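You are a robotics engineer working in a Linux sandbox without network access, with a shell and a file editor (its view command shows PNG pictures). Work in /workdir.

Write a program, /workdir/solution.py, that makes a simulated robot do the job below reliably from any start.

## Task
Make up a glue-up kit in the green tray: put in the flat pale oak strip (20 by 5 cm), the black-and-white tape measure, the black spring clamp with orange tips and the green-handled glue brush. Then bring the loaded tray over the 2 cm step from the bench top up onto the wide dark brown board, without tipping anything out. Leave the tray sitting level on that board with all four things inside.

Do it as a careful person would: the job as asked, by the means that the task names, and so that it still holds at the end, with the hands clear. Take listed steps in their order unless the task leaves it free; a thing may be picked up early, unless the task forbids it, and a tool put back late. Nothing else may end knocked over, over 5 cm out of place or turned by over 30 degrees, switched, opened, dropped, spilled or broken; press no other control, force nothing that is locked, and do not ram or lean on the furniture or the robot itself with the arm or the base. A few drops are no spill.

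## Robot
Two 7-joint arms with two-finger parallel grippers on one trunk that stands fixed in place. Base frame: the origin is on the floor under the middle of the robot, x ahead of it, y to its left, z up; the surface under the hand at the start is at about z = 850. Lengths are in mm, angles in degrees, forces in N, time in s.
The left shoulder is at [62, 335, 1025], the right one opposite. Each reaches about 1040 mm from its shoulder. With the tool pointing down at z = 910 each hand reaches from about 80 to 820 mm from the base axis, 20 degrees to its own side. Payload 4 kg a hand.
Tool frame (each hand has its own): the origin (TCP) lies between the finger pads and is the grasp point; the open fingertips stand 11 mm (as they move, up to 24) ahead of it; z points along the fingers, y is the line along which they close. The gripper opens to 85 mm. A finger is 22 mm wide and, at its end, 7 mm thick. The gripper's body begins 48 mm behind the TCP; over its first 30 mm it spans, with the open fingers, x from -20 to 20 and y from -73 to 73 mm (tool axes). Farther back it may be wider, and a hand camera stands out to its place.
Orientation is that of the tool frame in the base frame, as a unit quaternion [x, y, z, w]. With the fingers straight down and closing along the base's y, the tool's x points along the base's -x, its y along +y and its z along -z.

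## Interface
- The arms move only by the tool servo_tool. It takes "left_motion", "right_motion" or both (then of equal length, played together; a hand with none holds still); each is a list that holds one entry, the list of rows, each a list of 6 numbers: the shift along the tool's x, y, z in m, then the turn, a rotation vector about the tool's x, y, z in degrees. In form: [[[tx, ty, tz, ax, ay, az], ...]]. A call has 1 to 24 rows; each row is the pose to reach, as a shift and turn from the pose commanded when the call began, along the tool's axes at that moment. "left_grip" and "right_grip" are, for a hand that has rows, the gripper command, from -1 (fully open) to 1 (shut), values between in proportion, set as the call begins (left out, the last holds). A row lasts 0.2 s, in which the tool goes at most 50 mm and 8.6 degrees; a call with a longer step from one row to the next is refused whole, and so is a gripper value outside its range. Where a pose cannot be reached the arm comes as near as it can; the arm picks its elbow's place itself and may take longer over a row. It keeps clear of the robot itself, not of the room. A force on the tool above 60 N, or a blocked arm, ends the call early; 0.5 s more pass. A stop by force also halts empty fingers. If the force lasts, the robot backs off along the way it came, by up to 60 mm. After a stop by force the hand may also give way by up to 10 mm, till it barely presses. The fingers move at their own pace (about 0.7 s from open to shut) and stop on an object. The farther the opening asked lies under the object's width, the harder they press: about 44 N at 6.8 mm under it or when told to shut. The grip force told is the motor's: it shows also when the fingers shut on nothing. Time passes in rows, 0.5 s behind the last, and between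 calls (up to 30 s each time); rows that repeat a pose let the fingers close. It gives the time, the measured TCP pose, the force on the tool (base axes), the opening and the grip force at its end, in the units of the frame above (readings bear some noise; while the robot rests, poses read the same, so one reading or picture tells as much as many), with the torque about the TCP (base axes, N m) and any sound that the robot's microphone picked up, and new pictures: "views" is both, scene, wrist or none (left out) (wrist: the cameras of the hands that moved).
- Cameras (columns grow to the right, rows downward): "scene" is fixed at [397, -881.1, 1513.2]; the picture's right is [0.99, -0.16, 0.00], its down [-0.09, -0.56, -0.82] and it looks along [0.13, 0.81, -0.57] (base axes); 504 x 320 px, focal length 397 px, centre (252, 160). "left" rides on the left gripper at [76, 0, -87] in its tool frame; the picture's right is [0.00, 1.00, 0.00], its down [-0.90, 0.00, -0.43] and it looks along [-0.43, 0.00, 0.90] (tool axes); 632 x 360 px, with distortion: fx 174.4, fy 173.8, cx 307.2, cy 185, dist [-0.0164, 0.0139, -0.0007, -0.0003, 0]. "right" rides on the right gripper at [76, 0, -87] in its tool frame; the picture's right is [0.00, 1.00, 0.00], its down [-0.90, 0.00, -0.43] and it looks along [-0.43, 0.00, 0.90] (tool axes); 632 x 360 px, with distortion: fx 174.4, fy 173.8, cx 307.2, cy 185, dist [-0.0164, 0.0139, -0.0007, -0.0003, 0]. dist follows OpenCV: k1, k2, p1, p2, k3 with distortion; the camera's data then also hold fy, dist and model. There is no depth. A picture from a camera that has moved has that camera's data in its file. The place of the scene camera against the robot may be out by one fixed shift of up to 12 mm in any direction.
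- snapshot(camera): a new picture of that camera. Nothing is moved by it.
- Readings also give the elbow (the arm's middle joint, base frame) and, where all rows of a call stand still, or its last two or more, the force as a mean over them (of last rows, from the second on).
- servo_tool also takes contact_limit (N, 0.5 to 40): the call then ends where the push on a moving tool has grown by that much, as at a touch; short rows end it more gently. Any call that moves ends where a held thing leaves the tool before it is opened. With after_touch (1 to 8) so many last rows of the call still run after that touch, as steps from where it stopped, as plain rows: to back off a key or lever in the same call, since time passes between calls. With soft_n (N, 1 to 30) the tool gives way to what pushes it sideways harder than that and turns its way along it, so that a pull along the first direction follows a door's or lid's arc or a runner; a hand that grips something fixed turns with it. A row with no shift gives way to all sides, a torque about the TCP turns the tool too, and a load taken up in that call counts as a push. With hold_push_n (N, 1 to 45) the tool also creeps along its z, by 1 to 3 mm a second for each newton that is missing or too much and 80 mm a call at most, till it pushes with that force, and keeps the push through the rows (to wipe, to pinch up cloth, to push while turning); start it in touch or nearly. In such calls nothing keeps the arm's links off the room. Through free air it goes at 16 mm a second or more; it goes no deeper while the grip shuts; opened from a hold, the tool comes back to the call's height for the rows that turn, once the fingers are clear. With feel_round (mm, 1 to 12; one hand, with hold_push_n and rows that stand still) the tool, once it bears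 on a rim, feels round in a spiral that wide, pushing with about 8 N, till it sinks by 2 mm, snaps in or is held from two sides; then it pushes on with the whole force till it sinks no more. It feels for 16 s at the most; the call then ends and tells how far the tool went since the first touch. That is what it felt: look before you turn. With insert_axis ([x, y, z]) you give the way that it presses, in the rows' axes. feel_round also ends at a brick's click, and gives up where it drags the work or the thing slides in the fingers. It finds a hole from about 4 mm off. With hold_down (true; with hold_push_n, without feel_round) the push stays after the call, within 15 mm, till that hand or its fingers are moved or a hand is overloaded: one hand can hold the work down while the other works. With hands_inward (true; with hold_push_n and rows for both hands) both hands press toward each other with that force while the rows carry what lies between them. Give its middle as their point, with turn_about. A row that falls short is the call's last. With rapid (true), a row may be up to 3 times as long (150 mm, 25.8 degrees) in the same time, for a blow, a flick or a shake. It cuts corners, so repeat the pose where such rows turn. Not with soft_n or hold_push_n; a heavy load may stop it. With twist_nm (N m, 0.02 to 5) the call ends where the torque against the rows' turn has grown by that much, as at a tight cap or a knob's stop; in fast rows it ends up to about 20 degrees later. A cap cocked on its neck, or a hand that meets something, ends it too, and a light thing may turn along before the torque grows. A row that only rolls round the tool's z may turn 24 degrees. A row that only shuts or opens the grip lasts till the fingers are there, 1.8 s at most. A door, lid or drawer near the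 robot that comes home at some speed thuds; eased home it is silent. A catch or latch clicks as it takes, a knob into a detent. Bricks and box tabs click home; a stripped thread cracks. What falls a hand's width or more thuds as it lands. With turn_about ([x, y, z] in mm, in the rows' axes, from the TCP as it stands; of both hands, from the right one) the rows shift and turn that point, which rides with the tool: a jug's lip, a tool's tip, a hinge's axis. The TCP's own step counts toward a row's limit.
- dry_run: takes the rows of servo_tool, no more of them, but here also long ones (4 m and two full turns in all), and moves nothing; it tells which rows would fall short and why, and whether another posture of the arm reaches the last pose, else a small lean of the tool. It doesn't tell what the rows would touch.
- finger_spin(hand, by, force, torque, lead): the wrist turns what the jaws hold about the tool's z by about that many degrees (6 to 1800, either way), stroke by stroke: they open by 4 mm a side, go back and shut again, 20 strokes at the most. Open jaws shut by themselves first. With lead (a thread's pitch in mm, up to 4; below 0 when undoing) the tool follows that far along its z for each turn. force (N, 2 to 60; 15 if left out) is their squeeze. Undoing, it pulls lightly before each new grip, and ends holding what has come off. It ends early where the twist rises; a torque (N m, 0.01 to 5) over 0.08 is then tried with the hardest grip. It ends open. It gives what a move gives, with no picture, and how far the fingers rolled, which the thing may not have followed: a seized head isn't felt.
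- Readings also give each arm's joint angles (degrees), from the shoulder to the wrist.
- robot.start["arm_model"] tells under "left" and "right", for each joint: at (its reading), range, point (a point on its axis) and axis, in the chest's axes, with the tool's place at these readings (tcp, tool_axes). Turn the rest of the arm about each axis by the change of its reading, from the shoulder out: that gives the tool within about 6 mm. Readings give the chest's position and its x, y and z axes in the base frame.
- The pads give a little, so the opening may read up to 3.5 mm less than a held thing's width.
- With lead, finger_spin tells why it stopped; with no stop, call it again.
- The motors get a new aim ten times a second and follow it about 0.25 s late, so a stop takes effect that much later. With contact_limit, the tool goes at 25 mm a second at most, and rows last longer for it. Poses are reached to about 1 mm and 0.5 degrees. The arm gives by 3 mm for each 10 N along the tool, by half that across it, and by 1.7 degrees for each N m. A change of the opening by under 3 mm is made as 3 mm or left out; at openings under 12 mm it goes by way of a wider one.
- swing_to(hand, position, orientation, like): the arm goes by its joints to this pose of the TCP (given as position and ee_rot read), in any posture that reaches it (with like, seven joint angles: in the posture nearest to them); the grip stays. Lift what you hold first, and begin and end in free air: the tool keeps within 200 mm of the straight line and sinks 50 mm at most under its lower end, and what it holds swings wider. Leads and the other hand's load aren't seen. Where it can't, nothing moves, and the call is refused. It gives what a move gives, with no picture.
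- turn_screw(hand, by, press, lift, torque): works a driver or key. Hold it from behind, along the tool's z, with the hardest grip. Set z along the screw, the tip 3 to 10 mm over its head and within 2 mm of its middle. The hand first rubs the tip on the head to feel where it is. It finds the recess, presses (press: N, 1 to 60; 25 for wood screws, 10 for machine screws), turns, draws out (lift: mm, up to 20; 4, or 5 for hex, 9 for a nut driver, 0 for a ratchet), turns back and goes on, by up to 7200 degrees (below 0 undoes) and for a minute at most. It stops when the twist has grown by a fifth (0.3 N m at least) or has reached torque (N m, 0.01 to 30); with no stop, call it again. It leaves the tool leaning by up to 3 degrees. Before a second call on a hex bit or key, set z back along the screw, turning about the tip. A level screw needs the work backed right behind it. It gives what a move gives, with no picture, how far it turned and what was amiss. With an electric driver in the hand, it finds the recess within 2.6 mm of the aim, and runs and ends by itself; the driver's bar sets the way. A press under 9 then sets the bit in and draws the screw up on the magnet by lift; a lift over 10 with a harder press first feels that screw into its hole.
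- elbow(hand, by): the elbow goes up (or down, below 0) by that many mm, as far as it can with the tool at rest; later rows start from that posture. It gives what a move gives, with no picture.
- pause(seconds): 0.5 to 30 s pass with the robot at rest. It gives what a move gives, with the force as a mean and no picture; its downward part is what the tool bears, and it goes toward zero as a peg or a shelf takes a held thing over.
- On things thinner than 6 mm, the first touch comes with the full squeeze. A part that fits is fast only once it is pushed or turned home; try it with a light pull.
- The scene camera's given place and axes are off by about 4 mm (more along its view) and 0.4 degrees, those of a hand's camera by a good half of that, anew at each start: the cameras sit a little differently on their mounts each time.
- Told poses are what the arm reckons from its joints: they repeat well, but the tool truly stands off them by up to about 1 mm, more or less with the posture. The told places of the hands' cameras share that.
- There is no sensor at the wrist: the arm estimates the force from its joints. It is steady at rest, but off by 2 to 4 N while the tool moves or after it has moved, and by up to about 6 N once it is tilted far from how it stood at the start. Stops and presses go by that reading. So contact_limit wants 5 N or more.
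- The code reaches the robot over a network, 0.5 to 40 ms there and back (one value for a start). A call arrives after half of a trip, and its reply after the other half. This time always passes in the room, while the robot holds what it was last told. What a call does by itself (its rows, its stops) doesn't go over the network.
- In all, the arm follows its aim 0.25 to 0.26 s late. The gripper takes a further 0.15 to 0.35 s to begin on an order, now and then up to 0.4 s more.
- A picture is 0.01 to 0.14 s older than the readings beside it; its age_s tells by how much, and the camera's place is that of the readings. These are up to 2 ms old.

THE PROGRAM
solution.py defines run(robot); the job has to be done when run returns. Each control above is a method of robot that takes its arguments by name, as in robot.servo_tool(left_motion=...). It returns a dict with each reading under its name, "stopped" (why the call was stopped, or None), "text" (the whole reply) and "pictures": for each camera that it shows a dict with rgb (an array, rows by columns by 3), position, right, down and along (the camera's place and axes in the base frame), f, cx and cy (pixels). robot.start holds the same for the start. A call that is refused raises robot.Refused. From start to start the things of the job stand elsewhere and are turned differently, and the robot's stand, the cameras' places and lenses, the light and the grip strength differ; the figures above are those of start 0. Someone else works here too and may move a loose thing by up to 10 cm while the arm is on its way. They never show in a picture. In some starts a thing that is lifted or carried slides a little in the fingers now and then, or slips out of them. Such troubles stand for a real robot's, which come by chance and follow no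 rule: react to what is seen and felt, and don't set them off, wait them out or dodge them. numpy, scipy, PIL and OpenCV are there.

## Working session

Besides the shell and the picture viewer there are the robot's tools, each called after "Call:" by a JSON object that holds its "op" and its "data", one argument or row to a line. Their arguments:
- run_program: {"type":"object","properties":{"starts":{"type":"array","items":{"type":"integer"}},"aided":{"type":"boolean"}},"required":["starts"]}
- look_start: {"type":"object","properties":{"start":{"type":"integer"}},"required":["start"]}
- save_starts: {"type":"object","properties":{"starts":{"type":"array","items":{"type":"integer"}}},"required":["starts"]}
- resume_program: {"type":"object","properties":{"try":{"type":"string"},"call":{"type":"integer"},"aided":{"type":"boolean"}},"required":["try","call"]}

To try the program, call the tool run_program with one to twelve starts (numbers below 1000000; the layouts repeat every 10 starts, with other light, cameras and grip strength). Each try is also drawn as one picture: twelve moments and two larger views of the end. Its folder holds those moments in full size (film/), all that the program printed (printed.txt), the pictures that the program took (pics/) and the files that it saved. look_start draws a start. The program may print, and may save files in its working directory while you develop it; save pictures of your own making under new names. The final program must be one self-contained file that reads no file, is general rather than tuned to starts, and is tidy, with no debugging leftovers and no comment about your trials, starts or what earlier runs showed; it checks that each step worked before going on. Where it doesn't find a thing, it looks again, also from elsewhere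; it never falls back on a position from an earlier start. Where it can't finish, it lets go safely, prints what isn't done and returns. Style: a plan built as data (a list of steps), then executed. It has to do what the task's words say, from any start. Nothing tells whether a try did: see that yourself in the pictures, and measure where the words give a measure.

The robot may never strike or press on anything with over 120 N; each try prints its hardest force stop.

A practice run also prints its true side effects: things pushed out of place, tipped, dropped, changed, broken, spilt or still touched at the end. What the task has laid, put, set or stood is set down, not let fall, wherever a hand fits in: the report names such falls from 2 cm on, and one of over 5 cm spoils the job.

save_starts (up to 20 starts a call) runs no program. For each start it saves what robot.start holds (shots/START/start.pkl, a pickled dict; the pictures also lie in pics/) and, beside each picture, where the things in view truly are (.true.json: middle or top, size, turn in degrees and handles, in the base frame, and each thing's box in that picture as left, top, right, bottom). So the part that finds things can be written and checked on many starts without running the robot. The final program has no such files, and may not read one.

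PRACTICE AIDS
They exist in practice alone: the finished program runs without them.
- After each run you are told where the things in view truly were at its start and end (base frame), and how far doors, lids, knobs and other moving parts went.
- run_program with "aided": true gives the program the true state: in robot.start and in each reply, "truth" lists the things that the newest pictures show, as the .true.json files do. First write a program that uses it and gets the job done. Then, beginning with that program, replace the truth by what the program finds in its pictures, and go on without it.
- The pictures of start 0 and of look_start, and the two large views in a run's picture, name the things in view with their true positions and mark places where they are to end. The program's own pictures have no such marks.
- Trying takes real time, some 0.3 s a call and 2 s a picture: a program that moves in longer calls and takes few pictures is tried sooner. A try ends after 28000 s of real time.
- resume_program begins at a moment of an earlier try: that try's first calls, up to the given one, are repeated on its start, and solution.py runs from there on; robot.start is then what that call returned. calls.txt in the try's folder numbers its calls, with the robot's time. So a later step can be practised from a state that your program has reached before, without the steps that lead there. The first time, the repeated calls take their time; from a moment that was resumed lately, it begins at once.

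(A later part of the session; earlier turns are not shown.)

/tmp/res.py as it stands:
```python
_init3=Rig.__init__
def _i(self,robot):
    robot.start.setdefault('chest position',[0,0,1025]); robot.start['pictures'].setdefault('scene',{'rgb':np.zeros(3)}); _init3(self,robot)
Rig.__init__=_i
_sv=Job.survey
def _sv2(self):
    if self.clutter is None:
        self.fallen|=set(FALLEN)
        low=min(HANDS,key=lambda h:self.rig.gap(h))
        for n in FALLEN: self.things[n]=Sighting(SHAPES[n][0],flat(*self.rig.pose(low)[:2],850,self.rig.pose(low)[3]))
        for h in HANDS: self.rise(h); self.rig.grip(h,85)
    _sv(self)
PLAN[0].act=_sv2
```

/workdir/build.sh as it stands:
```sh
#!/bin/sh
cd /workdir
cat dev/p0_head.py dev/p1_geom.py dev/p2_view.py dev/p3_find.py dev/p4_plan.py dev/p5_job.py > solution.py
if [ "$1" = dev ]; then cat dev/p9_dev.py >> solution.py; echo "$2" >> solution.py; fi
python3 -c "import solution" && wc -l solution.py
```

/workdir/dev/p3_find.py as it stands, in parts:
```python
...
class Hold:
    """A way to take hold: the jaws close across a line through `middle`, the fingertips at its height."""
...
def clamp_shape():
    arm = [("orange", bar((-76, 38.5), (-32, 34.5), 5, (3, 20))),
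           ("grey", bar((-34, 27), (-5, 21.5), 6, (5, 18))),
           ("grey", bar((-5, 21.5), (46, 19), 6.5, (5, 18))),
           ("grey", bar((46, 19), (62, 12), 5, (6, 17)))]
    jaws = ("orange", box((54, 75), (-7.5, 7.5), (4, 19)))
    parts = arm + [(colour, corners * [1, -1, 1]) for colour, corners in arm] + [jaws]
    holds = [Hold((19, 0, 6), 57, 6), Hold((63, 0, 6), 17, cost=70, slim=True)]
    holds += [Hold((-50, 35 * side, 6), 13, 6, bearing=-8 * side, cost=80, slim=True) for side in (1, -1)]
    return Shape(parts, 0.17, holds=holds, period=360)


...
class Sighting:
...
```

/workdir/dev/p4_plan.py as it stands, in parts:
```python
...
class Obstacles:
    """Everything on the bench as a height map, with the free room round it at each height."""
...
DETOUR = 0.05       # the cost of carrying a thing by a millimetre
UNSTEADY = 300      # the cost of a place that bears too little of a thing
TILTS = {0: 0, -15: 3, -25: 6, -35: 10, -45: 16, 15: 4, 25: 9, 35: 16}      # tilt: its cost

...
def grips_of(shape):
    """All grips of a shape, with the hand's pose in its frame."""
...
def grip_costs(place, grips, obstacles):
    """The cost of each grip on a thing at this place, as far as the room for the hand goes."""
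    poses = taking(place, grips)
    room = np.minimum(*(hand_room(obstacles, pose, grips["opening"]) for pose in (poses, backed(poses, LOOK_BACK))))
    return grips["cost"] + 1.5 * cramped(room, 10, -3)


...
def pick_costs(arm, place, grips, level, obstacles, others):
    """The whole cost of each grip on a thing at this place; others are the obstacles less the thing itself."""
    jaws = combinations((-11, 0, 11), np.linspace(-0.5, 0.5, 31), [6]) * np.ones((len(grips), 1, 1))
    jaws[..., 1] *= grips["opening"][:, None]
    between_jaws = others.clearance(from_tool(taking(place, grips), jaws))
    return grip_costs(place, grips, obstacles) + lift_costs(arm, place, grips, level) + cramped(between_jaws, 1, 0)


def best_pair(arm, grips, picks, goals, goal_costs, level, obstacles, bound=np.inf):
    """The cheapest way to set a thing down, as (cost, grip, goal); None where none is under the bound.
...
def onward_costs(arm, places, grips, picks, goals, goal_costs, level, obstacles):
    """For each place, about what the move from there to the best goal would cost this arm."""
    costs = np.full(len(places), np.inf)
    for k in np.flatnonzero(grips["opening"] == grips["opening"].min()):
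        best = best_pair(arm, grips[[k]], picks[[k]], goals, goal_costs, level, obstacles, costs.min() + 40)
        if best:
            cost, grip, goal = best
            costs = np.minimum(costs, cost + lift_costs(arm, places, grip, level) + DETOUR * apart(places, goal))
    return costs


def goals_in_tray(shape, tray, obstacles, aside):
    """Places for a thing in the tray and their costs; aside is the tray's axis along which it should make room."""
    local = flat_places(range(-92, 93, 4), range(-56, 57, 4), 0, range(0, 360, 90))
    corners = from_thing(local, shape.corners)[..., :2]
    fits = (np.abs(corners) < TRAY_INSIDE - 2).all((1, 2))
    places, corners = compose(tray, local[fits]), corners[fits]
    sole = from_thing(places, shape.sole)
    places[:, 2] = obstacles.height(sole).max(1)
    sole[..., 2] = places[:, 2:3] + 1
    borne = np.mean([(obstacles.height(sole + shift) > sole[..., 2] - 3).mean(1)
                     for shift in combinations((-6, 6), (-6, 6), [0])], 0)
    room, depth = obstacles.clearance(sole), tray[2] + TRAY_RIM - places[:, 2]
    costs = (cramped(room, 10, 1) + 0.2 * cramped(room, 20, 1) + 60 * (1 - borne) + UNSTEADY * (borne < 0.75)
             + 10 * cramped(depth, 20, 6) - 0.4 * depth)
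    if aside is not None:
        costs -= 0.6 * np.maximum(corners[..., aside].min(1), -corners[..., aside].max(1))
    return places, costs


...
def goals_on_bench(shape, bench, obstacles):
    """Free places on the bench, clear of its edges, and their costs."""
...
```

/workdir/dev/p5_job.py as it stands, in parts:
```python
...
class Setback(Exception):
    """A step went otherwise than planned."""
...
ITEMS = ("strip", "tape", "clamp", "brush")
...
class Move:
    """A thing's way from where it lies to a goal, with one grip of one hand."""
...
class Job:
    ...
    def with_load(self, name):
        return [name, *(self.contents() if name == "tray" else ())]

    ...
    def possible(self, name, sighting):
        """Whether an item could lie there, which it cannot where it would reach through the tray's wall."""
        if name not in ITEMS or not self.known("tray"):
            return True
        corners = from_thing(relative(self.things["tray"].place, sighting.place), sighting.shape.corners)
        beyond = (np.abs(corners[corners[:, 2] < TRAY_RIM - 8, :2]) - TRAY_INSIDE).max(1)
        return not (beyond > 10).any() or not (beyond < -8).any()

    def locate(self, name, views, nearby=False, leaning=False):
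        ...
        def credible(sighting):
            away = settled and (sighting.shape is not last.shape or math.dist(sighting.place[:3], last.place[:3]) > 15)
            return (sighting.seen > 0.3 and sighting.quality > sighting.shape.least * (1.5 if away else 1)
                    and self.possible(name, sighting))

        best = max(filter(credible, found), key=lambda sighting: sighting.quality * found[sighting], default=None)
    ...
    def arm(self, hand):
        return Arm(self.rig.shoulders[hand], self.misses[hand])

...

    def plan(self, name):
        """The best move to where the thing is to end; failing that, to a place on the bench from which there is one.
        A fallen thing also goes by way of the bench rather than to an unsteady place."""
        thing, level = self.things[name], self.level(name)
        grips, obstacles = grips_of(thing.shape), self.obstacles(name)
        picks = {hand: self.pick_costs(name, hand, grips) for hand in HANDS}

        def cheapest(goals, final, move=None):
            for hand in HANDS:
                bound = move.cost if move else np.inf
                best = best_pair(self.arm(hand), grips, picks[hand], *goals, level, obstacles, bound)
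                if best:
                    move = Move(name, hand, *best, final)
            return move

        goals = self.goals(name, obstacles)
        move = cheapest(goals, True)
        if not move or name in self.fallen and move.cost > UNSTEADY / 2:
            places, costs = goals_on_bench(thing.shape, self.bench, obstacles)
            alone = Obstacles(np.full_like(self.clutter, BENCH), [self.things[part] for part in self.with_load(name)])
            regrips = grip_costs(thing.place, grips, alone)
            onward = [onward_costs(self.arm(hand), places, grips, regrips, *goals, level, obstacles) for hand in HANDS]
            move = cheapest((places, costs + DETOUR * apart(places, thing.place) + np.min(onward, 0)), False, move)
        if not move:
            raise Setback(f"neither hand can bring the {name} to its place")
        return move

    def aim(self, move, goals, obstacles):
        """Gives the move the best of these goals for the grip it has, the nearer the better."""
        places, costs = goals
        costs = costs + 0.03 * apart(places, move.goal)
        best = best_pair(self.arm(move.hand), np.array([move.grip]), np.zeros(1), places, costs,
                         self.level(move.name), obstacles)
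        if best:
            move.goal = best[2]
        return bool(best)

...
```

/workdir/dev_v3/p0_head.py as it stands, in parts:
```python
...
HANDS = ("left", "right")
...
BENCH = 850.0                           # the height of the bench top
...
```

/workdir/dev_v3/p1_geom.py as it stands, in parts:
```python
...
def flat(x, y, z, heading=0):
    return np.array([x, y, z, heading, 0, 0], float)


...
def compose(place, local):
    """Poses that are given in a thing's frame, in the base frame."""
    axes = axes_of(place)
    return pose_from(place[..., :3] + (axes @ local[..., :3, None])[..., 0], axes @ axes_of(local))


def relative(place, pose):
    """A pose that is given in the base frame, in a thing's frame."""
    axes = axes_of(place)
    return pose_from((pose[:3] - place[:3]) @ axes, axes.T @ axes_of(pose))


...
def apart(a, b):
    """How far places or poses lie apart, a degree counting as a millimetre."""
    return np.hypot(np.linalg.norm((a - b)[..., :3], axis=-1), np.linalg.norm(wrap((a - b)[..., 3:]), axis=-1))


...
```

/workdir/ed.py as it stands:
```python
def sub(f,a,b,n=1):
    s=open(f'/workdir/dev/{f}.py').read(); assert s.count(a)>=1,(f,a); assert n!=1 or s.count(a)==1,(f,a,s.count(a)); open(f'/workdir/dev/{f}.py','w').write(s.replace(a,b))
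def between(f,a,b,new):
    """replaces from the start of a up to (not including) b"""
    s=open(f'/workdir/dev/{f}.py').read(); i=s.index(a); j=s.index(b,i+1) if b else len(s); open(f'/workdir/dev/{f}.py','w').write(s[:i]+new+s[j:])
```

Call:
{"op": "resume_program", "data": {
  "try": "runs/033_start231",
  "call": 92,
  "aided": true
}}

```text
start 231: the program ran to its end; ended at 553 s after 155 calls; force stops 0; side effects: none; picture: runs/036_start231/film.png
truly, at the start (base frame, mm): oak offcut middle [630.0, 277.0, 859.0], turned 5.0 degrees; green order tray middle [577.0, -211.0, 875.0], turned 95.0 degrees; glue brush middle [428.0, 377.0, 856.0], turned -62.0 degrees; spring clamp middle [309.0, 39.0, 862.0], turned -171.0 degrees; tape measure middle [711.0, -17.0, 883.0], turned 33.0 degrees; short walnut board middle [862.0, -70.0, 861.0], turned -85.0 degrees; pencil middle [460.0, 138.0, 928.0], turned 120.0 degrees; pencil middle [446.0, 115.0, 928.0], turned 180.0 degrees; pencil middle [488.0, 138.0, 928.0], turned 60.0 degrees; pencil middle [460.0, 92.0, 928.0], turned -120.0 degrees; pencil middle [502.0, 115.0, 928.0], turned 0.0 degrees; pencil middle [488.0, 92.0, 928.0], turned -60.0 degrees; pencil cup middle [474.0, 115.0, 893.0], turned 0.0 degrees; g clamp middle [650.0, 176.0, 863.0], turned 25.0 degrees
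truly, at the end (base frame, mm): oak offcut middle [514.0, -212.0, 863.0], turned -86.0 degrees; green order tray middle [567.0, -213.0, 875.0], turned 94.0 degrees; glue brush middle [407.0, -217.0, 856.0], turned 90.0 degrees; spring clamp middle [536.0, -228.0, 886.0], turned 86.0 degrees; tape measure middle [586.0, -135.0, 887.0], turned 3.0 degrees; short walnut board middle [862.0, -70.0, 861.0], turned -85.0 degrees
Setback while trying to put the glue brush in the tray: the brush met something above its place
Setback while trying to put the glue brush in the tray: neither hand can bring the brush to its place
Setback while trying to put the glue brush in the tray: neither hand can bring the brush to its place
Setback while trying to put the glue brush in the tray: neither hand can bring the brush to its place
Setback while trying to put the glue brush in the tray: neither hand can bring the brush to its place
Setback while trying to put the glue brush in the tray: neither hand can bring the brush to its place
Setback while trying to put the glue brush in the tray: neither hand can bring the brush to its place
Not done: put the glue brush in the tray
Not done: bring the tray up onto the board
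Not done: take the hands clear and look at the result
```

Call:
{"op": "resume_program", "data": {
  "try": "runs/033_start248",
  "call": 90,
  "aided": true
}}

```text
start 248: the program ran to its end; ended at 1104 s after 458 calls; force stops 0; side effects: none; picture: runs/037_start248/film.png
truly, at the start (base frame, mm): oak offcut middle [630.0, 192.0, 859.0], turned 5.0 degrees; green order tray middle [372.0, -146.0, 875.0], turned 92.0 degrees; glue brush middle [494.0, 267.0, 856.0], turned 5.0 degrees; spring clamp middle [347.0, 159.0, 862.0], turned 129.0 degrees; tape measure middle [605.0, -66.0, 883.0], turned 56.0 degrees; short walnut board middle [870.0, -109.0, 861.0], turned 88.0 degrees; pencil middle [460.0, 53.0, 928.0], turned 120.0 degrees; pencil middle [488.0, 53.0, 928.0], turned 60.0 degrees; pencil middle [460.0, 7.0, 928.0], turned -120.0 degrees; pencil middle [446.0, 30.0, 928.0], turned 180.0 degrees; pencil middle [488.0, 7.0, 928.0], turned -60.0 degrees; pencil middle [502.0, 30.0, 928.0], turned 0.0 degrees; pencil cup middle [474.0, 30.0, 893.0], turned 0.0 degrees; g clamp middle [650.0, 91.0, 863.0], turned 25.0 degrees
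truly, at the end (base frame, mm): oak offcut middle [441.0, -153.0, 863.0], turned 89.0 degrees; green order tray middle [391.0, -148.0, 875.0], turned 90.0 degrees; glue brush middle [527.0, -176.0, 856.0], turned -90.0 degrees; spring clamp middle [418.0, -173.0, 884.0], turned -106.0 degrees; tape measure middle [377.0, -67.0, 887.0], turned 179.0 degrees; short walnut board middle [870.0, -109.0, 861.0], turned 88.0 degrees
Setback while trying to put the spring clamp in the tray: the fingers did not close on the clamp as they should
Setback while trying to put the spring clamp in the tray: the fingers did not close on the clamp as they should
Setback while trying to put the spring clamp in the tray: the clamp is not between the fingers as planned
Setback while trying to put the spring clamp in the tray: the clamp is not to be seen
Setback while trying to put the spring clamp in the tray: the fingers did not close on the clamp as they should
Setback while trying to put the spring clamp in the tray: the clamp is not between the fingers as planned
Setback while trying to put the glue brush in the tray: the brush met something above its place
Setback while trying to put the glue brush in the tray: the brush met something above its place
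Setback while trying to put the glue brush in the tray: the brush met something above its place
Setback while trying to put the glue brush in the tray: the brush met something above its place
Setback while trying to put the glue brush in the tray: the brush met something above its place
Setback while trying to put the glue brush in the tray: the brush met something above its place
Setback while trying to put the glue brush in the tray: the brush met something above its place
Not done: put the glue brush in the tray
Not done: bring the tray up onto the board
Not done: take the hands clear and look at the result
```

```bash
cd /workdir && for r in runs/036_* runs/037_*; do echo == $r; grep -E "^(GRASP|SETBACK|SET_DOWN)|locate clamp|inhand|SOUND" $r/dev.txt | sed -E 's/ F .* inhand/ inhand/' | cut -c1-140 | awk '/^GRASP brush/{exit} 1' | head -30; done
```

```text
== runs/036_start231
    locate clamp ok 0 at 531,-188,884,326,-18,-20 q0.32 s4.5 moved 14 err -0.3,-2.1,43,0.6 TILT28
    locate clamp ok 0 at 532,-188,884,325,-18,-20 q0.36 s6.6 moved 0 err 0.1,-1.8,43,0.3 TILT28
    locate clamp ok 0 at 531,-188,884,325,-18,-20 q0.36 s2.0 moved 1 err -0.6,-2.2,43,0.3 TILT28
GRASP clamp right grip -50,-35,30,-172,0.0 open 35 goal 552,-232,872,95 
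    locate clamp ok 0 at 533,-189,884,325,-18,-20 q0.26 s1.7 moved 2 err 1.6,-2.3,43,0.3 TILT28
  #35 t280.2 servo r 469,-188,980,153,0.3,0.1 m48 gap 15.2 inhand 4.1,-12,-25,-7.2 tilt 12 
  #36 t285.6 servo r 592,-278,982,-77,0.1,0.4 m40 gap 15.2 inhand 2.8,-11,-24,-8.0 tilt 12 
SET_DOWN clamp right grip -50,-35,30,-172,0.0 open 35 goal 545,-233,872,95 
  #39 t286.6 servo r 584,-280,983,-77,-0.3,-0.1 m40 gap 15.2 inhand 2.5,-10,-24,-8.0 tilt 11 
  #40 t291.1 servo r 585,-280,899,-77,0.1,-0.2 m49 gap 14.7 inhand 3.9,-9.3,-2.8,-6.9 tilt 12 
  #41 t292.6 servo r 585,-280,901,-77,0.1,-0.2 m49 gap 22.8 inhand 4.5,-12,-8.1,-6.9 tilt 26 
    locate clamp ok 0 at 555,-231,854,88 q0.33 s2.0 moved 13 err -3.2,2.1,-8.5,-0.5 TILT26
== runs/037_start248
    locate clamp ok 0 at 273,-104,910,288,0.0,-18 q0.22 s2.0 moved 61 err -0.1,-1.1,37,0.5 TILT43
    locate clamp ok 0 at 275,-108,910,286,0.0,-18 q0.18 s1.5 moved 4 err 3.4,-0.2,37,-0.6 TILT43
GRASP clamp left grip 19,0.0,26,180,0.0 open 79 goal 356,-164,854,-89 
    locate clamp MISSED 0 at 275,-108,910,286,0.0,-18 q0.18 s1.5 moved 0 err 3.4,-0.2,37,-0.6 TILT43
SETBACK in grasp the fingers did not close on the clamp as they should
    locate clamp ok 0 at 257,-120,885,276,-16,-6.6 q0.19 s2.2 moved 22 err -2.5,-2.4,25,0.8 TILT41
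    locate clamp ok 0 at 258,-117,885,276,-16,-6.6 q0.19 s1.6 moved 3 err -5.0,-0.9,25,0.8 TILT41
GRASP clamp right grip -56,-36,30,-172,0.0 open 35 goal 400,-168,872,-89 
    locate clamp MISSED 0 at 258,-117,885,276,-16,-6.6 q0.19 s1.6 moved 0 err -5.0,-0.9,25,0.8 TILT41
SETBACK in grasp the fingers did not close on the clamp as they should
    locate clamp ok 0 at 257,-118,885,274,-16,-6.6 q0.25 s1.6 moved 1 err -4.6,-2.2,25,-1.2 TILT41
    locate clamp ok 0 at 259,-118,885,276,-16,-6.6 q0.19 s1.3 moved 3 err -3.4,0.0,25,1.1 TILT41
GRASP clamp right grip -56,-36,30,8.0,0.0 open 35 goal 399,-164,872,-89 
    locate clamp ok 0 at 232,-160,850,281 q0.29 s0.6 moved 50 err 36,-31,-10,5.8 TILT41 BAD
SETBACK in grasp the clamp is not between the fingers as planned
    locate clamp ok 0 at 257,-120,886,276,-15,-6.6 q0.21 s1.9 moved 47 err -1.7,-2.4,26,0.8 TILT41
    locate clamp MISSED 0 at 257,-120,886,276,-15,-6.6 q0.21 s1.9 moved 0 err -1.7,-2.4,26,0.8 TILT41
SETBACK in approach the clamp is not to be seen
    locate clamp ok 0 at 258,-119,886,275,-15,-6.6 q0.21 s1.9 moved 1 err -2.9,-1.8,26,-0.1 TILT41
    locate clamp ok 0 at 261,-119,886,275,-15,-6.6 q0.22 s1.4 moved 3 err -2.7,1.3,26,-0.1 TILT41
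GRASP clamp right grip -50,35,30,-8.0,0.0 open 35 goal 403,-159,872,91 
    locate clamp ok 0 at 260,-119,886,274,-15,-6.6 q0.18 s0.5 moved 0 err -2.7,0.8,26,-0.7 TILT41
SETBACK in grasp the fingers did not close on the clamp as they should
    locate clamp ok 0 at 276,-112,850,278 q0.19 s2.2 moved 18 err -5.4,-2.8,1.0,-1.0
    locate clamp ok 0 at 280,-115,850,279 q0.33 s1.7 moved 5 err -1.2,0.2,1.0,-0.4
GRASP clamp right grip -50,-35,30,8.0,0.0 open 35 goal 415,-167,872,-91 
    locate clamp ok 0 at 241,-132,850,97 q0.35 s0.5 moved 42 err 9.6,-40,1.0,178 BAD
SETBACK in grasp the clamp is not between the fingers as planned
    locate clamp ok 0 at 277,-113,850,279 q0.20 s2.4 moved 40 err -3.5,-2.6,1.0,-0.4
    locate clamp ok 0 at 279,-116,850,279 q0.31 s2.0 moved 4 err -0.5,-0.5,1.0,-0.1
```

```bash
cd /workdir && cat runs/02[3-9]*/dev.txt runs/03*/dev.txt | grep -E "locate .* ok .* moved" | awk '{for(i=1;i<=NF;i++){if($i=="moved")m=$(i+1); if($i ~ /^s[0-9]/) s=substr($i,2)}; if(m>15 && s<1.25) print}' | cut -c5-120 | sort | uniq | head -40
```

```text
locate brush ok 0 at 339,259,850,216 q0.72 s0.4 moved 80 err -5.6,-9.4,0.0,2.9 BAD
locate brush ok 0 at 375,384,850,316 q0.39 s0.9 moved 57 err 79,-5.8,0.0,179 TILT90 BAD
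locate brush ok 0 at 412,340,850,149 q0.47 s0.4 moved 20 err 22,1.0,0.0,12 TILT90 BAD
locate brush ok 0 at 419,344,850,137 q0.52 s1.0 moved 59 err 20,-6.0,0.0,0.2 TILT90 BAD
locate brush ok 0 at 449,444,850,69 q0.58 s1.1 moved 56 err 1.3,-0.2,0.0,2.5
locate clamp ok 0 at 232,-160,850,281 q0.29 s0.6 moved 50 err 36,-31,-10,5.8 TILT41 BAD
locate clamp ok 0 at 241,-132,850,97 q0.35 s0.5 moved 42 err 9.6,-40,1.0,178 BAD
locate strip ok 0 at 377,-224,854,-116 q0.68 s1.2 moved 44 err 10,-1.5,-0.5,1.0 BAD
locate strip ok 0 at 522,199,850,4.8 q0.57 s0.9 moved 77 err -0.4,0.7,0.0,-0.2
locate strip ok 0 at 574,193,850,5.4 q0.57 s0.9 moved 56 err 2.9,-0.6,0.0,0.4
locate tape ok 0 at 822,-157,876,178 q0.52 s0.7 moved 17 err -5.8,13,-0.5,7.9 BAD
```

```bash
cd /workdir && python3 - <<'E'
from ed import *
sub('p4_plan',"""UNSTEADY = 300      # the cost of a place that bears too little of a thing
""","""STOPOVER = 25       # the cost of setting an item down on its way to take a better grip
""")
sub('p4_plan',"""+ 60 * (1 - borne) + UNSTEADY * (borne < 0.75)
""","""+ 100 * (1 - borne)
""")
sub('p5_job',"""            return (sighting.seen > 0.3 and sighting.quality > sighting.shape.least * (1.5 if away else 1)
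                    and self.possible(name, sighting))
""","""            least = sighting.shape.least * (1.5 / math.sqrt(np.clip(sighting.seen, 0.3, 1)) if away else 1)
            return sighting.seen > 0.3 and sighting.quality > least and self.possible(name, sighting)
""")
between('p5_job','    def plan(self, name):','    def aim(','''    def plan(self, name):
        """The best move to where the thing is to end; or to a place on the bench from which there is a better one."""
        thing, level = self.things[name], self.level(name)
        grips, obstacles = grips_of(thing.shape), self.obstacles(name)
        picks = {hand: self.pick_costs(name, hand, grips) for hand in HANDS}

        def cheapest(goals, final):
            move = None
            for hand in HANDS:
                bound = move.cost if move else np.inf
                best = best_pair(self.arm(hand), grips, picks[hand], *goals, level, obstacles, bound)
                if best:
                    move = Move(name, hand, *best, final)
            return move

        goals = self.goals(name, obstacles)
        move = cheapest(goals, True)
        if not move or name in ITEMS and move.cost > goals[1].min() + STOPOVER:
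            places, costs = goals_on_bench(thing.shape, self.bench, obstacles)
            regrips = self.regrip_costs(name, grips)
            onward = np.min([onward_costs(self.arm(hand), places, grips, regrips, *goals, level, obstacles)
                             for hand in HANDS], 0)
            onward[onward + STOPOVER > (move.cost if move else np.inf)] = np.inf
            move = cheapest((places, costs + DETOUR * apart(places, thing.place) + onward), False) or move
        if not move:
            raise Setback(f"neither hand can bring the {name} to its place")
        return move

''')
sub('p5_job','''    def plan(self, name):
''','''    def regrip_costs(self, name, grips):
        """What the grips would cost with the thing, and its load, lying level and by itself on the bench."""
        place, parts = self.things[name].place, [self.things[part] for part in self.with_load(name)]
        level = flat(*place[:2], BENCH, place[3])
        parts = [Sighting(part.shape, compose(level, relative(place, part.place))) for part in parts]
        return grip_costs(level, grips, Obstacles(np.full_like(self.clutter, BENCH), parts))

    def plan(self, name):
''')
E
python3 t20.py | tail -2;  (timeout 560 python3 t4.py 0 1 2 3 4 > a.txt & timeout 560 python3 t4.py 5 6 7 8 9 > b.txt; wait); cat a.txt b.txt | sed -E 's/\[room[^]]*\]//g' | cut -c1-130 | grep -E "^[0-9]|RELAY|SETB|brush|clamp"
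```

```text
right 123.84420691137626 [ -50.  -35.   30. -172.    0.    0.] [ 551. -226.  872.   95.    0.    0.] True [ 486. -194.  939.  154.   19.   -3.] 2.027876138687134
right 78.76000032424926 [ 67.   0.  32.   0. -15.   0.] [ 356. -177.  854.   91.    0.    0.] True [ 297. -162.  936.  -75.   -3.    0.] 2.7346973419189453
0 20s
   clamp l c-12 g(19,0,0,0) o22 r10 m27/36 ->(28,24,4,-0) r6/6 
   brush l c-9 g(-5,0,0,0) o22 r10 m33/41 ->(-4,-44,22,-0) r10/16 
1 18s
   clamp r c-9 g(13,0,180,0) o22 r12 m37/50 ->(32,-24,4,-0) r6/7 
   brush l c-6 g(-9,0,180,-15) o22 r10 m29/48 ->(-0,44,22,180) r8/18 
2 22s
   clamp r c-13 g(19,0,0,0) o22 r12 m34/46 ->(32,-24,4,-0) r6/7 
   brush r c-9 g(-5,0,0,0) o22 r10 m39/50 ->(-0,44,22,-0) r8/17 
3 16s
   clamp r c-9 g(19,0,180,0) o22 r13 m46/45 ->(8,-24,4,-0) r4/7 
   brush l c-9 g(-5,0,180,0) o22 r10 m30/33 ->(8,44,22,180) r8/12 
4 17s
   clamp r c-11 g(19,0,0,0) o22 r11 m33/29 ->(-32,-24,4,180) r6/6 
   brush r c-9 g(-5,0,0,0) o22 r10 m32/30 ->(-4,44,22,-0) r8/16 
5 13s
   clamp l c-10 g(19,0,180,0) o22 r11 m28/45 ->(32,-24,4,180) r4/8 
   brush l c-9 g(-5,0,0,0) o22 r10 m28/24 ->(-4,44,22,0) r8/16 
6 14s
   clamp r c-9 g(19,0,0,0) o22 r12 m9/34 ->(-28,-24,4,-0) r6/6 
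   brush l c-9 g(-5,0,0,0) o22 r10 m28/37 ->(-0,44,22,-0) r8/17 
7 14s
   clamp r c-10 g(19,0,180,0) o22 r8 m48/32 ->(-24,24,4,180) r6/6 
   brush l c-6 g(-1,0,0,-15) o22 r10 m13/40 ->(4,-44,22,-0) r8/15 
8 24s
   clamp l c-14 g(19,0,0,0) o22 r11 m28/21 ->(32,-24,4,180) r6/8 
   brush l c-9 g(-5,0,180,0) o22 r10 m36/36 ->(4,44,22,180) r8/16 
9 19s
   clamp l c-11 g(19,0,0,0) o22 r13 m26/44 ->(28,24,4,180) r6/6 
   brush l c9 g(-5,0,0,0) o22 r10 m25/25 ->(-4,-40,22,-0) r13/13 
```

```bash
cd /workdir && python3 - <<'E'
from ed import *
sub('p4_plan','grips["opening"] == grips["opening"].min()','grips["opening"] - grips["width"] < 15')
E
python3 t20.py | tail -2;  (timeout 560 python3 t4.py 0 1 2 3 4 > a.txt & timeout 560 python3 t4.py 5 6 7 8 9 > b.txt; wait); cat a.txt b.txt | sed -E 's/\[room[^]]*\]//g' | cut -c1-130 | grep -E "^[0-9]|RELAY|SETB"
```

```text
right 87.73101929939767 [-50. -35.  30.   8.   0.   0.] [ 402. -228.  850.   90.    0.    0.] False [ 486. -194.  939.  -26.  -19.    3.] 1.4256479740142822
right 110.52988040505707 [ 67.  -0.  32. 180.  15.   0.] [ 317. -343.  850.    0.    0.    0.] False [ 297. -162.  936.  105.    3.   -0.] 1.1349401473999023
0 22s
1 19s
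2 23s
3 17s
4 16s
5 13s
6 15s
7 15s
8 24s
9 20s
```

```bash
cd /workdir && ./build.sh dev "$(cat /tmp/res.py)
FALLEN=['clamp']"
```

```text
1659 solution.py
```

Call:
{"op": "resume_program", "data": {
  "try": "runs/033_start231",
  "call": 92,
  "aided": true
}}

```text
start 231: the program ran to its end; ended at 466 s after 121 calls; force stops 0; side effects: none; picture: runs/038_start231/film.png
truly, at the start (base frame, mm): oak offcut middle [630.0, 277.0, 859.0], turned 5.0 degrees; green order tray middle [577.0, -211.0, 875.0], turned 95.0 degrees; glue brush middle [428.0, 377.0, 856.0], turned -62.0 degrees; spring clamp middle [309.0, 39.0, 862.0], turned -171.0 degrees; tape measure middle [711.0, -17.0, 883.0], turned 33.0 degrees; short walnut board middle [862.0, -70.0, 861.0], turned -85.0 degrees; pencil middle [460.0, 138.0, 928.0], turned 120.0 degrees; pencil middle [446.0, 115.0, 928.0], turned 180.0 degrees; pencil middle [488.0, 138.0, 928.0], turned 60.0 degrees; pencil middle [460.0, 92.0, 928.0], turned -120.0 degrees; pencil middle [502.0, 115.0, 928.0], turned 0.0 degrees; pencil middle [488.0, 92.0, 928.0], turned -60.0 degrees; pencil cup middle [474.0, 115.0, 893.0], turned 0.0 degrees; g clamp middle [650.0, 176.0, 863.0], turned 25.0 degrees
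truly, at the end (base frame, mm): oak offcut middle [910.0, -86.0, 885.0], turned 79.0 degrees; green order tray middle [860.0, -72.0, 897.0], turned -101.0 degrees; glue brush middle [903.0, -83.0, 900.0], turned -100.0 degrees; spring clamp middle [820.0, -34.0, 888.0], turned 81.0 degrees; tape measure middle [821.0, -143.0, 909.0], turned 169.0 degrees; short walnut board middle [862.0, -70.0, 861.0], turned -85.0 degrees
Done: the tray stands on the board with all four things in it.
```

Call:
{"op": "resume_program", "data": {
  "try": "runs/033_start248",
  "call": 90,
  "aided": true
}}

```text
start 248: the program ran to its end; ended at 721 s after 248 calls; force stops 0; side effects: none; picture: runs/039_start248/film.png
truly, at the start (base frame, mm): oak offcut middle [630.0, 192.0, 859.0], turned 5.0 degrees; green order tray middle [372.0, -146.0, 875.0], turned 92.0 degrees; glue brush middle [494.0, 267.0, 856.0], turned 5.0 degrees; spring clamp middle [347.0, 159.0, 862.0], turned 129.0 degrees; tape measure middle [605.0, -66.0, 883.0], turned 56.0 degrees; short walnut board middle [870.0, -109.0, 861.0], turned 88.0 degrees; pencil middle [460.0, 53.0, 928.0], turned 120.0 degrees; pencil middle [488.0, 53.0, 928.0], turned 60.0 degrees; pencil middle [460.0, 7.0, 928.0], turned -120.0 degrees; pencil middle [446.0, 30.0, 928.0], turned 180.0 degrees; pencil middle [488.0, 7.0, 928.0], turned -60.0 degrees; pencil middle [502.0, 30.0, 928.0], turned 0.0 degrees; pencil cup middle [474.0, 30.0, 893.0], turned 0.0 degrees; g clamp middle [650.0, 91.0, 863.0], turned 25.0 degrees
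truly, at the end (base frame, mm): oak offcut middle [922.0, -117.0, 885.0], turned 73.0 degrees; green order tray middle [873.0, -99.0, 897.0], turned 73.0 degrees; glue brush middle [918.0, -108.0, 900.0], turned 73.0 degrees; spring clamp middle [863.0, -131.0, 888.0], turned -108.0 degrees; tape measure middle [882.0, -17.0, 909.0], turned 162.0 degrees; short walnut board middle [870.0, -109.0, 861.0], turned 88.0 degrees
Setback while trying to put the spring clamp in the tray: the fingers did not close on the clamp as they should
Setback while trying to put the spring clamp in the tray: the clamp is not to be seen
Setback while trying to put the spring clamp in the tray: the fingers did not close on the clamp as they should
Setback while trying to put the spring clamp in the tray: the clamp is not to be seen
Setback while trying to put the spring clamp in the tray: the fingers did not close on the clamp as they should
Setback while trying to put the spring clamp in the tray: the fingers did not close on the clamp as they should
Done: the tray stands on the board with all four things in it.
```

```bash
cd /workdir && for r in runs/038_* runs/039_*; do echo == $r; grep -E "^(GRASP|SETBACK|SET_DOWN)|locate clamp|inhand|SOUND" $r/dev.txt | sed -E 's/ F .* inhand/ inhand/' | cut -c1-140 | awk '/^GRASP brush/{exit} 1' | uniq | head -24; done
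```

```text
== runs/038_start231
    locate clamp ok 0 at 531,-187,884,326,-19,-20 q0.32 s4.5 moved 15 err -0.8,-1.5,43,0.6 TILT28
    locate clamp ok 0 at 532,-188,884,325,-19,-20 q0.36 s6.6 moved 1 err 0.2,-2.0,43,0.3 TILT28
    locate clamp ok 0 at 529,-188,884,326,-19,-20 q0.39 s1.8 moved 3 err -2.2,-3.1,43,1.2 TILT28
GRASP clamp right grip -50,-35,30,8.0,0.0 open 35 goal 397,-233,850,60 RELAY
    locate clamp ok 0 at 530,-188,884,326,-19,-20 q0.32 s1.3 moved 1 err -1.5,-3.2,43,1.2 TILT28
  #35 t293.0 servo r 468,-189,980,-26,-0.2,-0.2 m31 gap 15.2 inhand 5.9,-9.8,-25,-6.0 tilt 12 
  #36 t298.4 servo r 435,-241,982,-159,0.2,0.2 m51 gap 15.2 inhand 5.3,-8.5,-25,-6.2 tilt 11 
  #37 t303.7 servo r 403,-293,982,68,0.3,0.2 m48 gap 15.2 inhand 5.0,-9.4,-25,-5.9 tilt 11 
SET_DOWN clamp right grip -50,-35,30,8.0,0.0 open 35 goal 397,-233,850,60 RELAY
  #38 t304.4 servo r 402,-294,981,68,0.2,-0.3 m48 gap 14.7 inhand 4.9,-9.6,-26,-7.0 tilt 10 
  #39 t307.7 servo r 402,-294,914,68,-0.2,-0.1 m37 gap 14.7 inhand 5.6,-9.0,-27,-7.0 tilt 10 
  #40 t309.9 servo r 403,-293,887,68,0.2,0.1 m31 gap 14.7 inhand 6.4,-7.5,-7.5,-5.8 tilt 1 
  #41 t311.1 servo r 402,-294,886,68,0.1,0.1 m31 gap 14.7 inhand 6.1,-7.2,-7.1,-5.8 tilt 1 
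  #42 t312.6 servo r 402,-294,886,68,-0.3,0.1 m32 gap 22.3 inhand 6.3,-7.2,-6.6,-5.8 tilt 2 
    locate clamp ok 0 at 406,-233,850,55 q0.40 s1.8 moved 9 err -1.5,-0.5,1.0,0.9
    locate clamp ok 0 at 408,-232,850,55 q0.36 s1.9 moved 2 err 0.8,-1.4,1.0,1.2
GRASP clamp right grip 19,0.0,26,0.0,0.0 open 79 goal 602,-243,854,-85 
    locate clamp ok 0 at 411,-229,850,55 q0.19 s1.4 moved 4 err 5.1,-2.1,1.0,1.2
  #56 t332.0 servo r 418,-217,977,55,0.3,-0.0 m24 gap 57.5 inhand -2.4,-0.3,-2.5,-0.4 tilt 2 
  #57 t336.6 servo r 511,-240,976,165,0.5,0.1 m46 gap 57.5 inhand -2.6,1.1,-3.5,-0.2 tilt 2 
  #58 t341.1 servo r 604,-261,977,-85,0.2,0.1 m39 gap 57.3 inhand -4.0,0.6,-4.1,1.1 tilt 3 
SET_DOWN clamp right grip 19,0.0,26,0.0,0.0 open 79 goal 598,-245,854,-84 
  #61 t342.2 servo r 600,-264,978,-84,0.2,0.1 m39 gap 57.3 inhand -4.1,0.0,-4.8,0.5 tilt 3 
  #62 t345.5 servo r 600,-263,908,-84,-0.3,0.0 m50 gap 57.3 inhand -3.7,0.2,-4.2,0.9 tilt 3 
== runs/039_start248
    locate clamp ok 0 at 285,-97,888,282,2.0,35 q0.21 s2.4 moved 49 err -3.9,12,16,-4.9 TILT43 BAD
    locate clamp ok 0 at 284,-99,888,284,2.0,35 q0.23 s1.8 moved 2 err -1.9,11,16,-2.5 TILT43 BAD
GRASP clamp left grip -63,37,33,172,-25 open 35 goal 317,87,850,240 RELAY
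    locate clamp ok 0 at 285,-103,888,287,2.0,35 q0.19 s1.3 moved 4 err 1.6,10,16,-0.2 TILT43 BAD
SETBACK in grasp the fingers did not close on the clamp as they should
    locate clamp ok 0 at 236,-113,866,90,-0.5,25 q0.17 s2.2 moved 50 err -9.4,-39,7.0,175 TILT34 BAD
    locate clamp MISSED 0 at 236,-113,866,90,-0.5,25 q0.17 s2.2 moved 0 err -9.4,-39,7.0,175 TILT34
SETBACK in approach the clamp is not to be seen
    locate clamp ok 0 at 271,-115,887,274,-15,-14 q0.19 s2.4 moved 35 err -4.1,-4.2,28,-1.0 TILT34
    locate clamp ok 0 at 272,-117,887,276,-15,-14 q0.22 s1.4 moved 2 err -2.2,-3.1,28,1.1 TILT34
GRASP clamp right grip -56,-36,30,8.0,0.0 open 35 goal 277,57,850,240 RELAY
    locate clamp ok 0 at 276,-116,887,274,-15,-14 q0.23 s1.0 moved 4 err -2.6,0.6,28,-0.6 TILT34
SETBACK in grasp the fingers did not close on the clamp as they should
    locate clamp ok 0 at 272,-115,887,274,-15,-14 q0.21 s1.8 moved 4 err -4.2,-2.9,28,-1.3 TILT34
    locate clamp MISSED 0 at 272,-115,887,274,-15,-14 q0.21 s1.8 moved 0 err -4.2,-2.9,28,-1.3 TILT34
SETBACK in approach the clamp is not to be seen
    locate clamp ok 0 at 271,-115,887,272,-15,-14 q0.25 s1.7 moved 1 err -4.4,-4.2,28,-3.0 TILT34
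    locate clamp ok 0 at 270,-114,887,274,-15,-14 q0.21 s1.7 moved 1 err -5.4,-4.9,28,-1.3 TILT34 BAD
GRASP clamp right grip -56,-36,30,-172,0.0 open 35 goal 357,-343,850,0.0 RELAY
    locate clamp MISSED 0 at 270,-114,887,274,-15,-14 q0.21 s1.7 moved 0 err -5.4,-4.9,28,-1.3 TILT34
SETBACK in grasp the fingers did not close on the clamp as they should
    locate clamp ok 0 at 271,-114,887,272,-15,-14 q0.24 s1.7 moved 0 err -5.4,-4.4,28,-3.0 TILT34
    locate clamp ok 0 at 271,-117,887,274,-15,-14 q0.26 s1.4 moved 3 err -2.2,-4.2,28,-0.6 TILT34
GRASP clamp left grip -56,36,30,-8.0,0.0 open 35 goal 277,57,850,240 RELAY
```

```bash
cd /workdir && python3 - <<'E'
from ed import *
sub('p3_find',"Hold((-50, 35 * side, 6), 13, 6, bearing=-8 * side,","Hold((-50, 33 * side, 6), 15, 6, bearing=-13 * side,")
E
./build.sh dev; df -h /workdir | tail -1
```

```text
1646 solution.py
/dev/vda        252G  6.8G   75G   9% /
```

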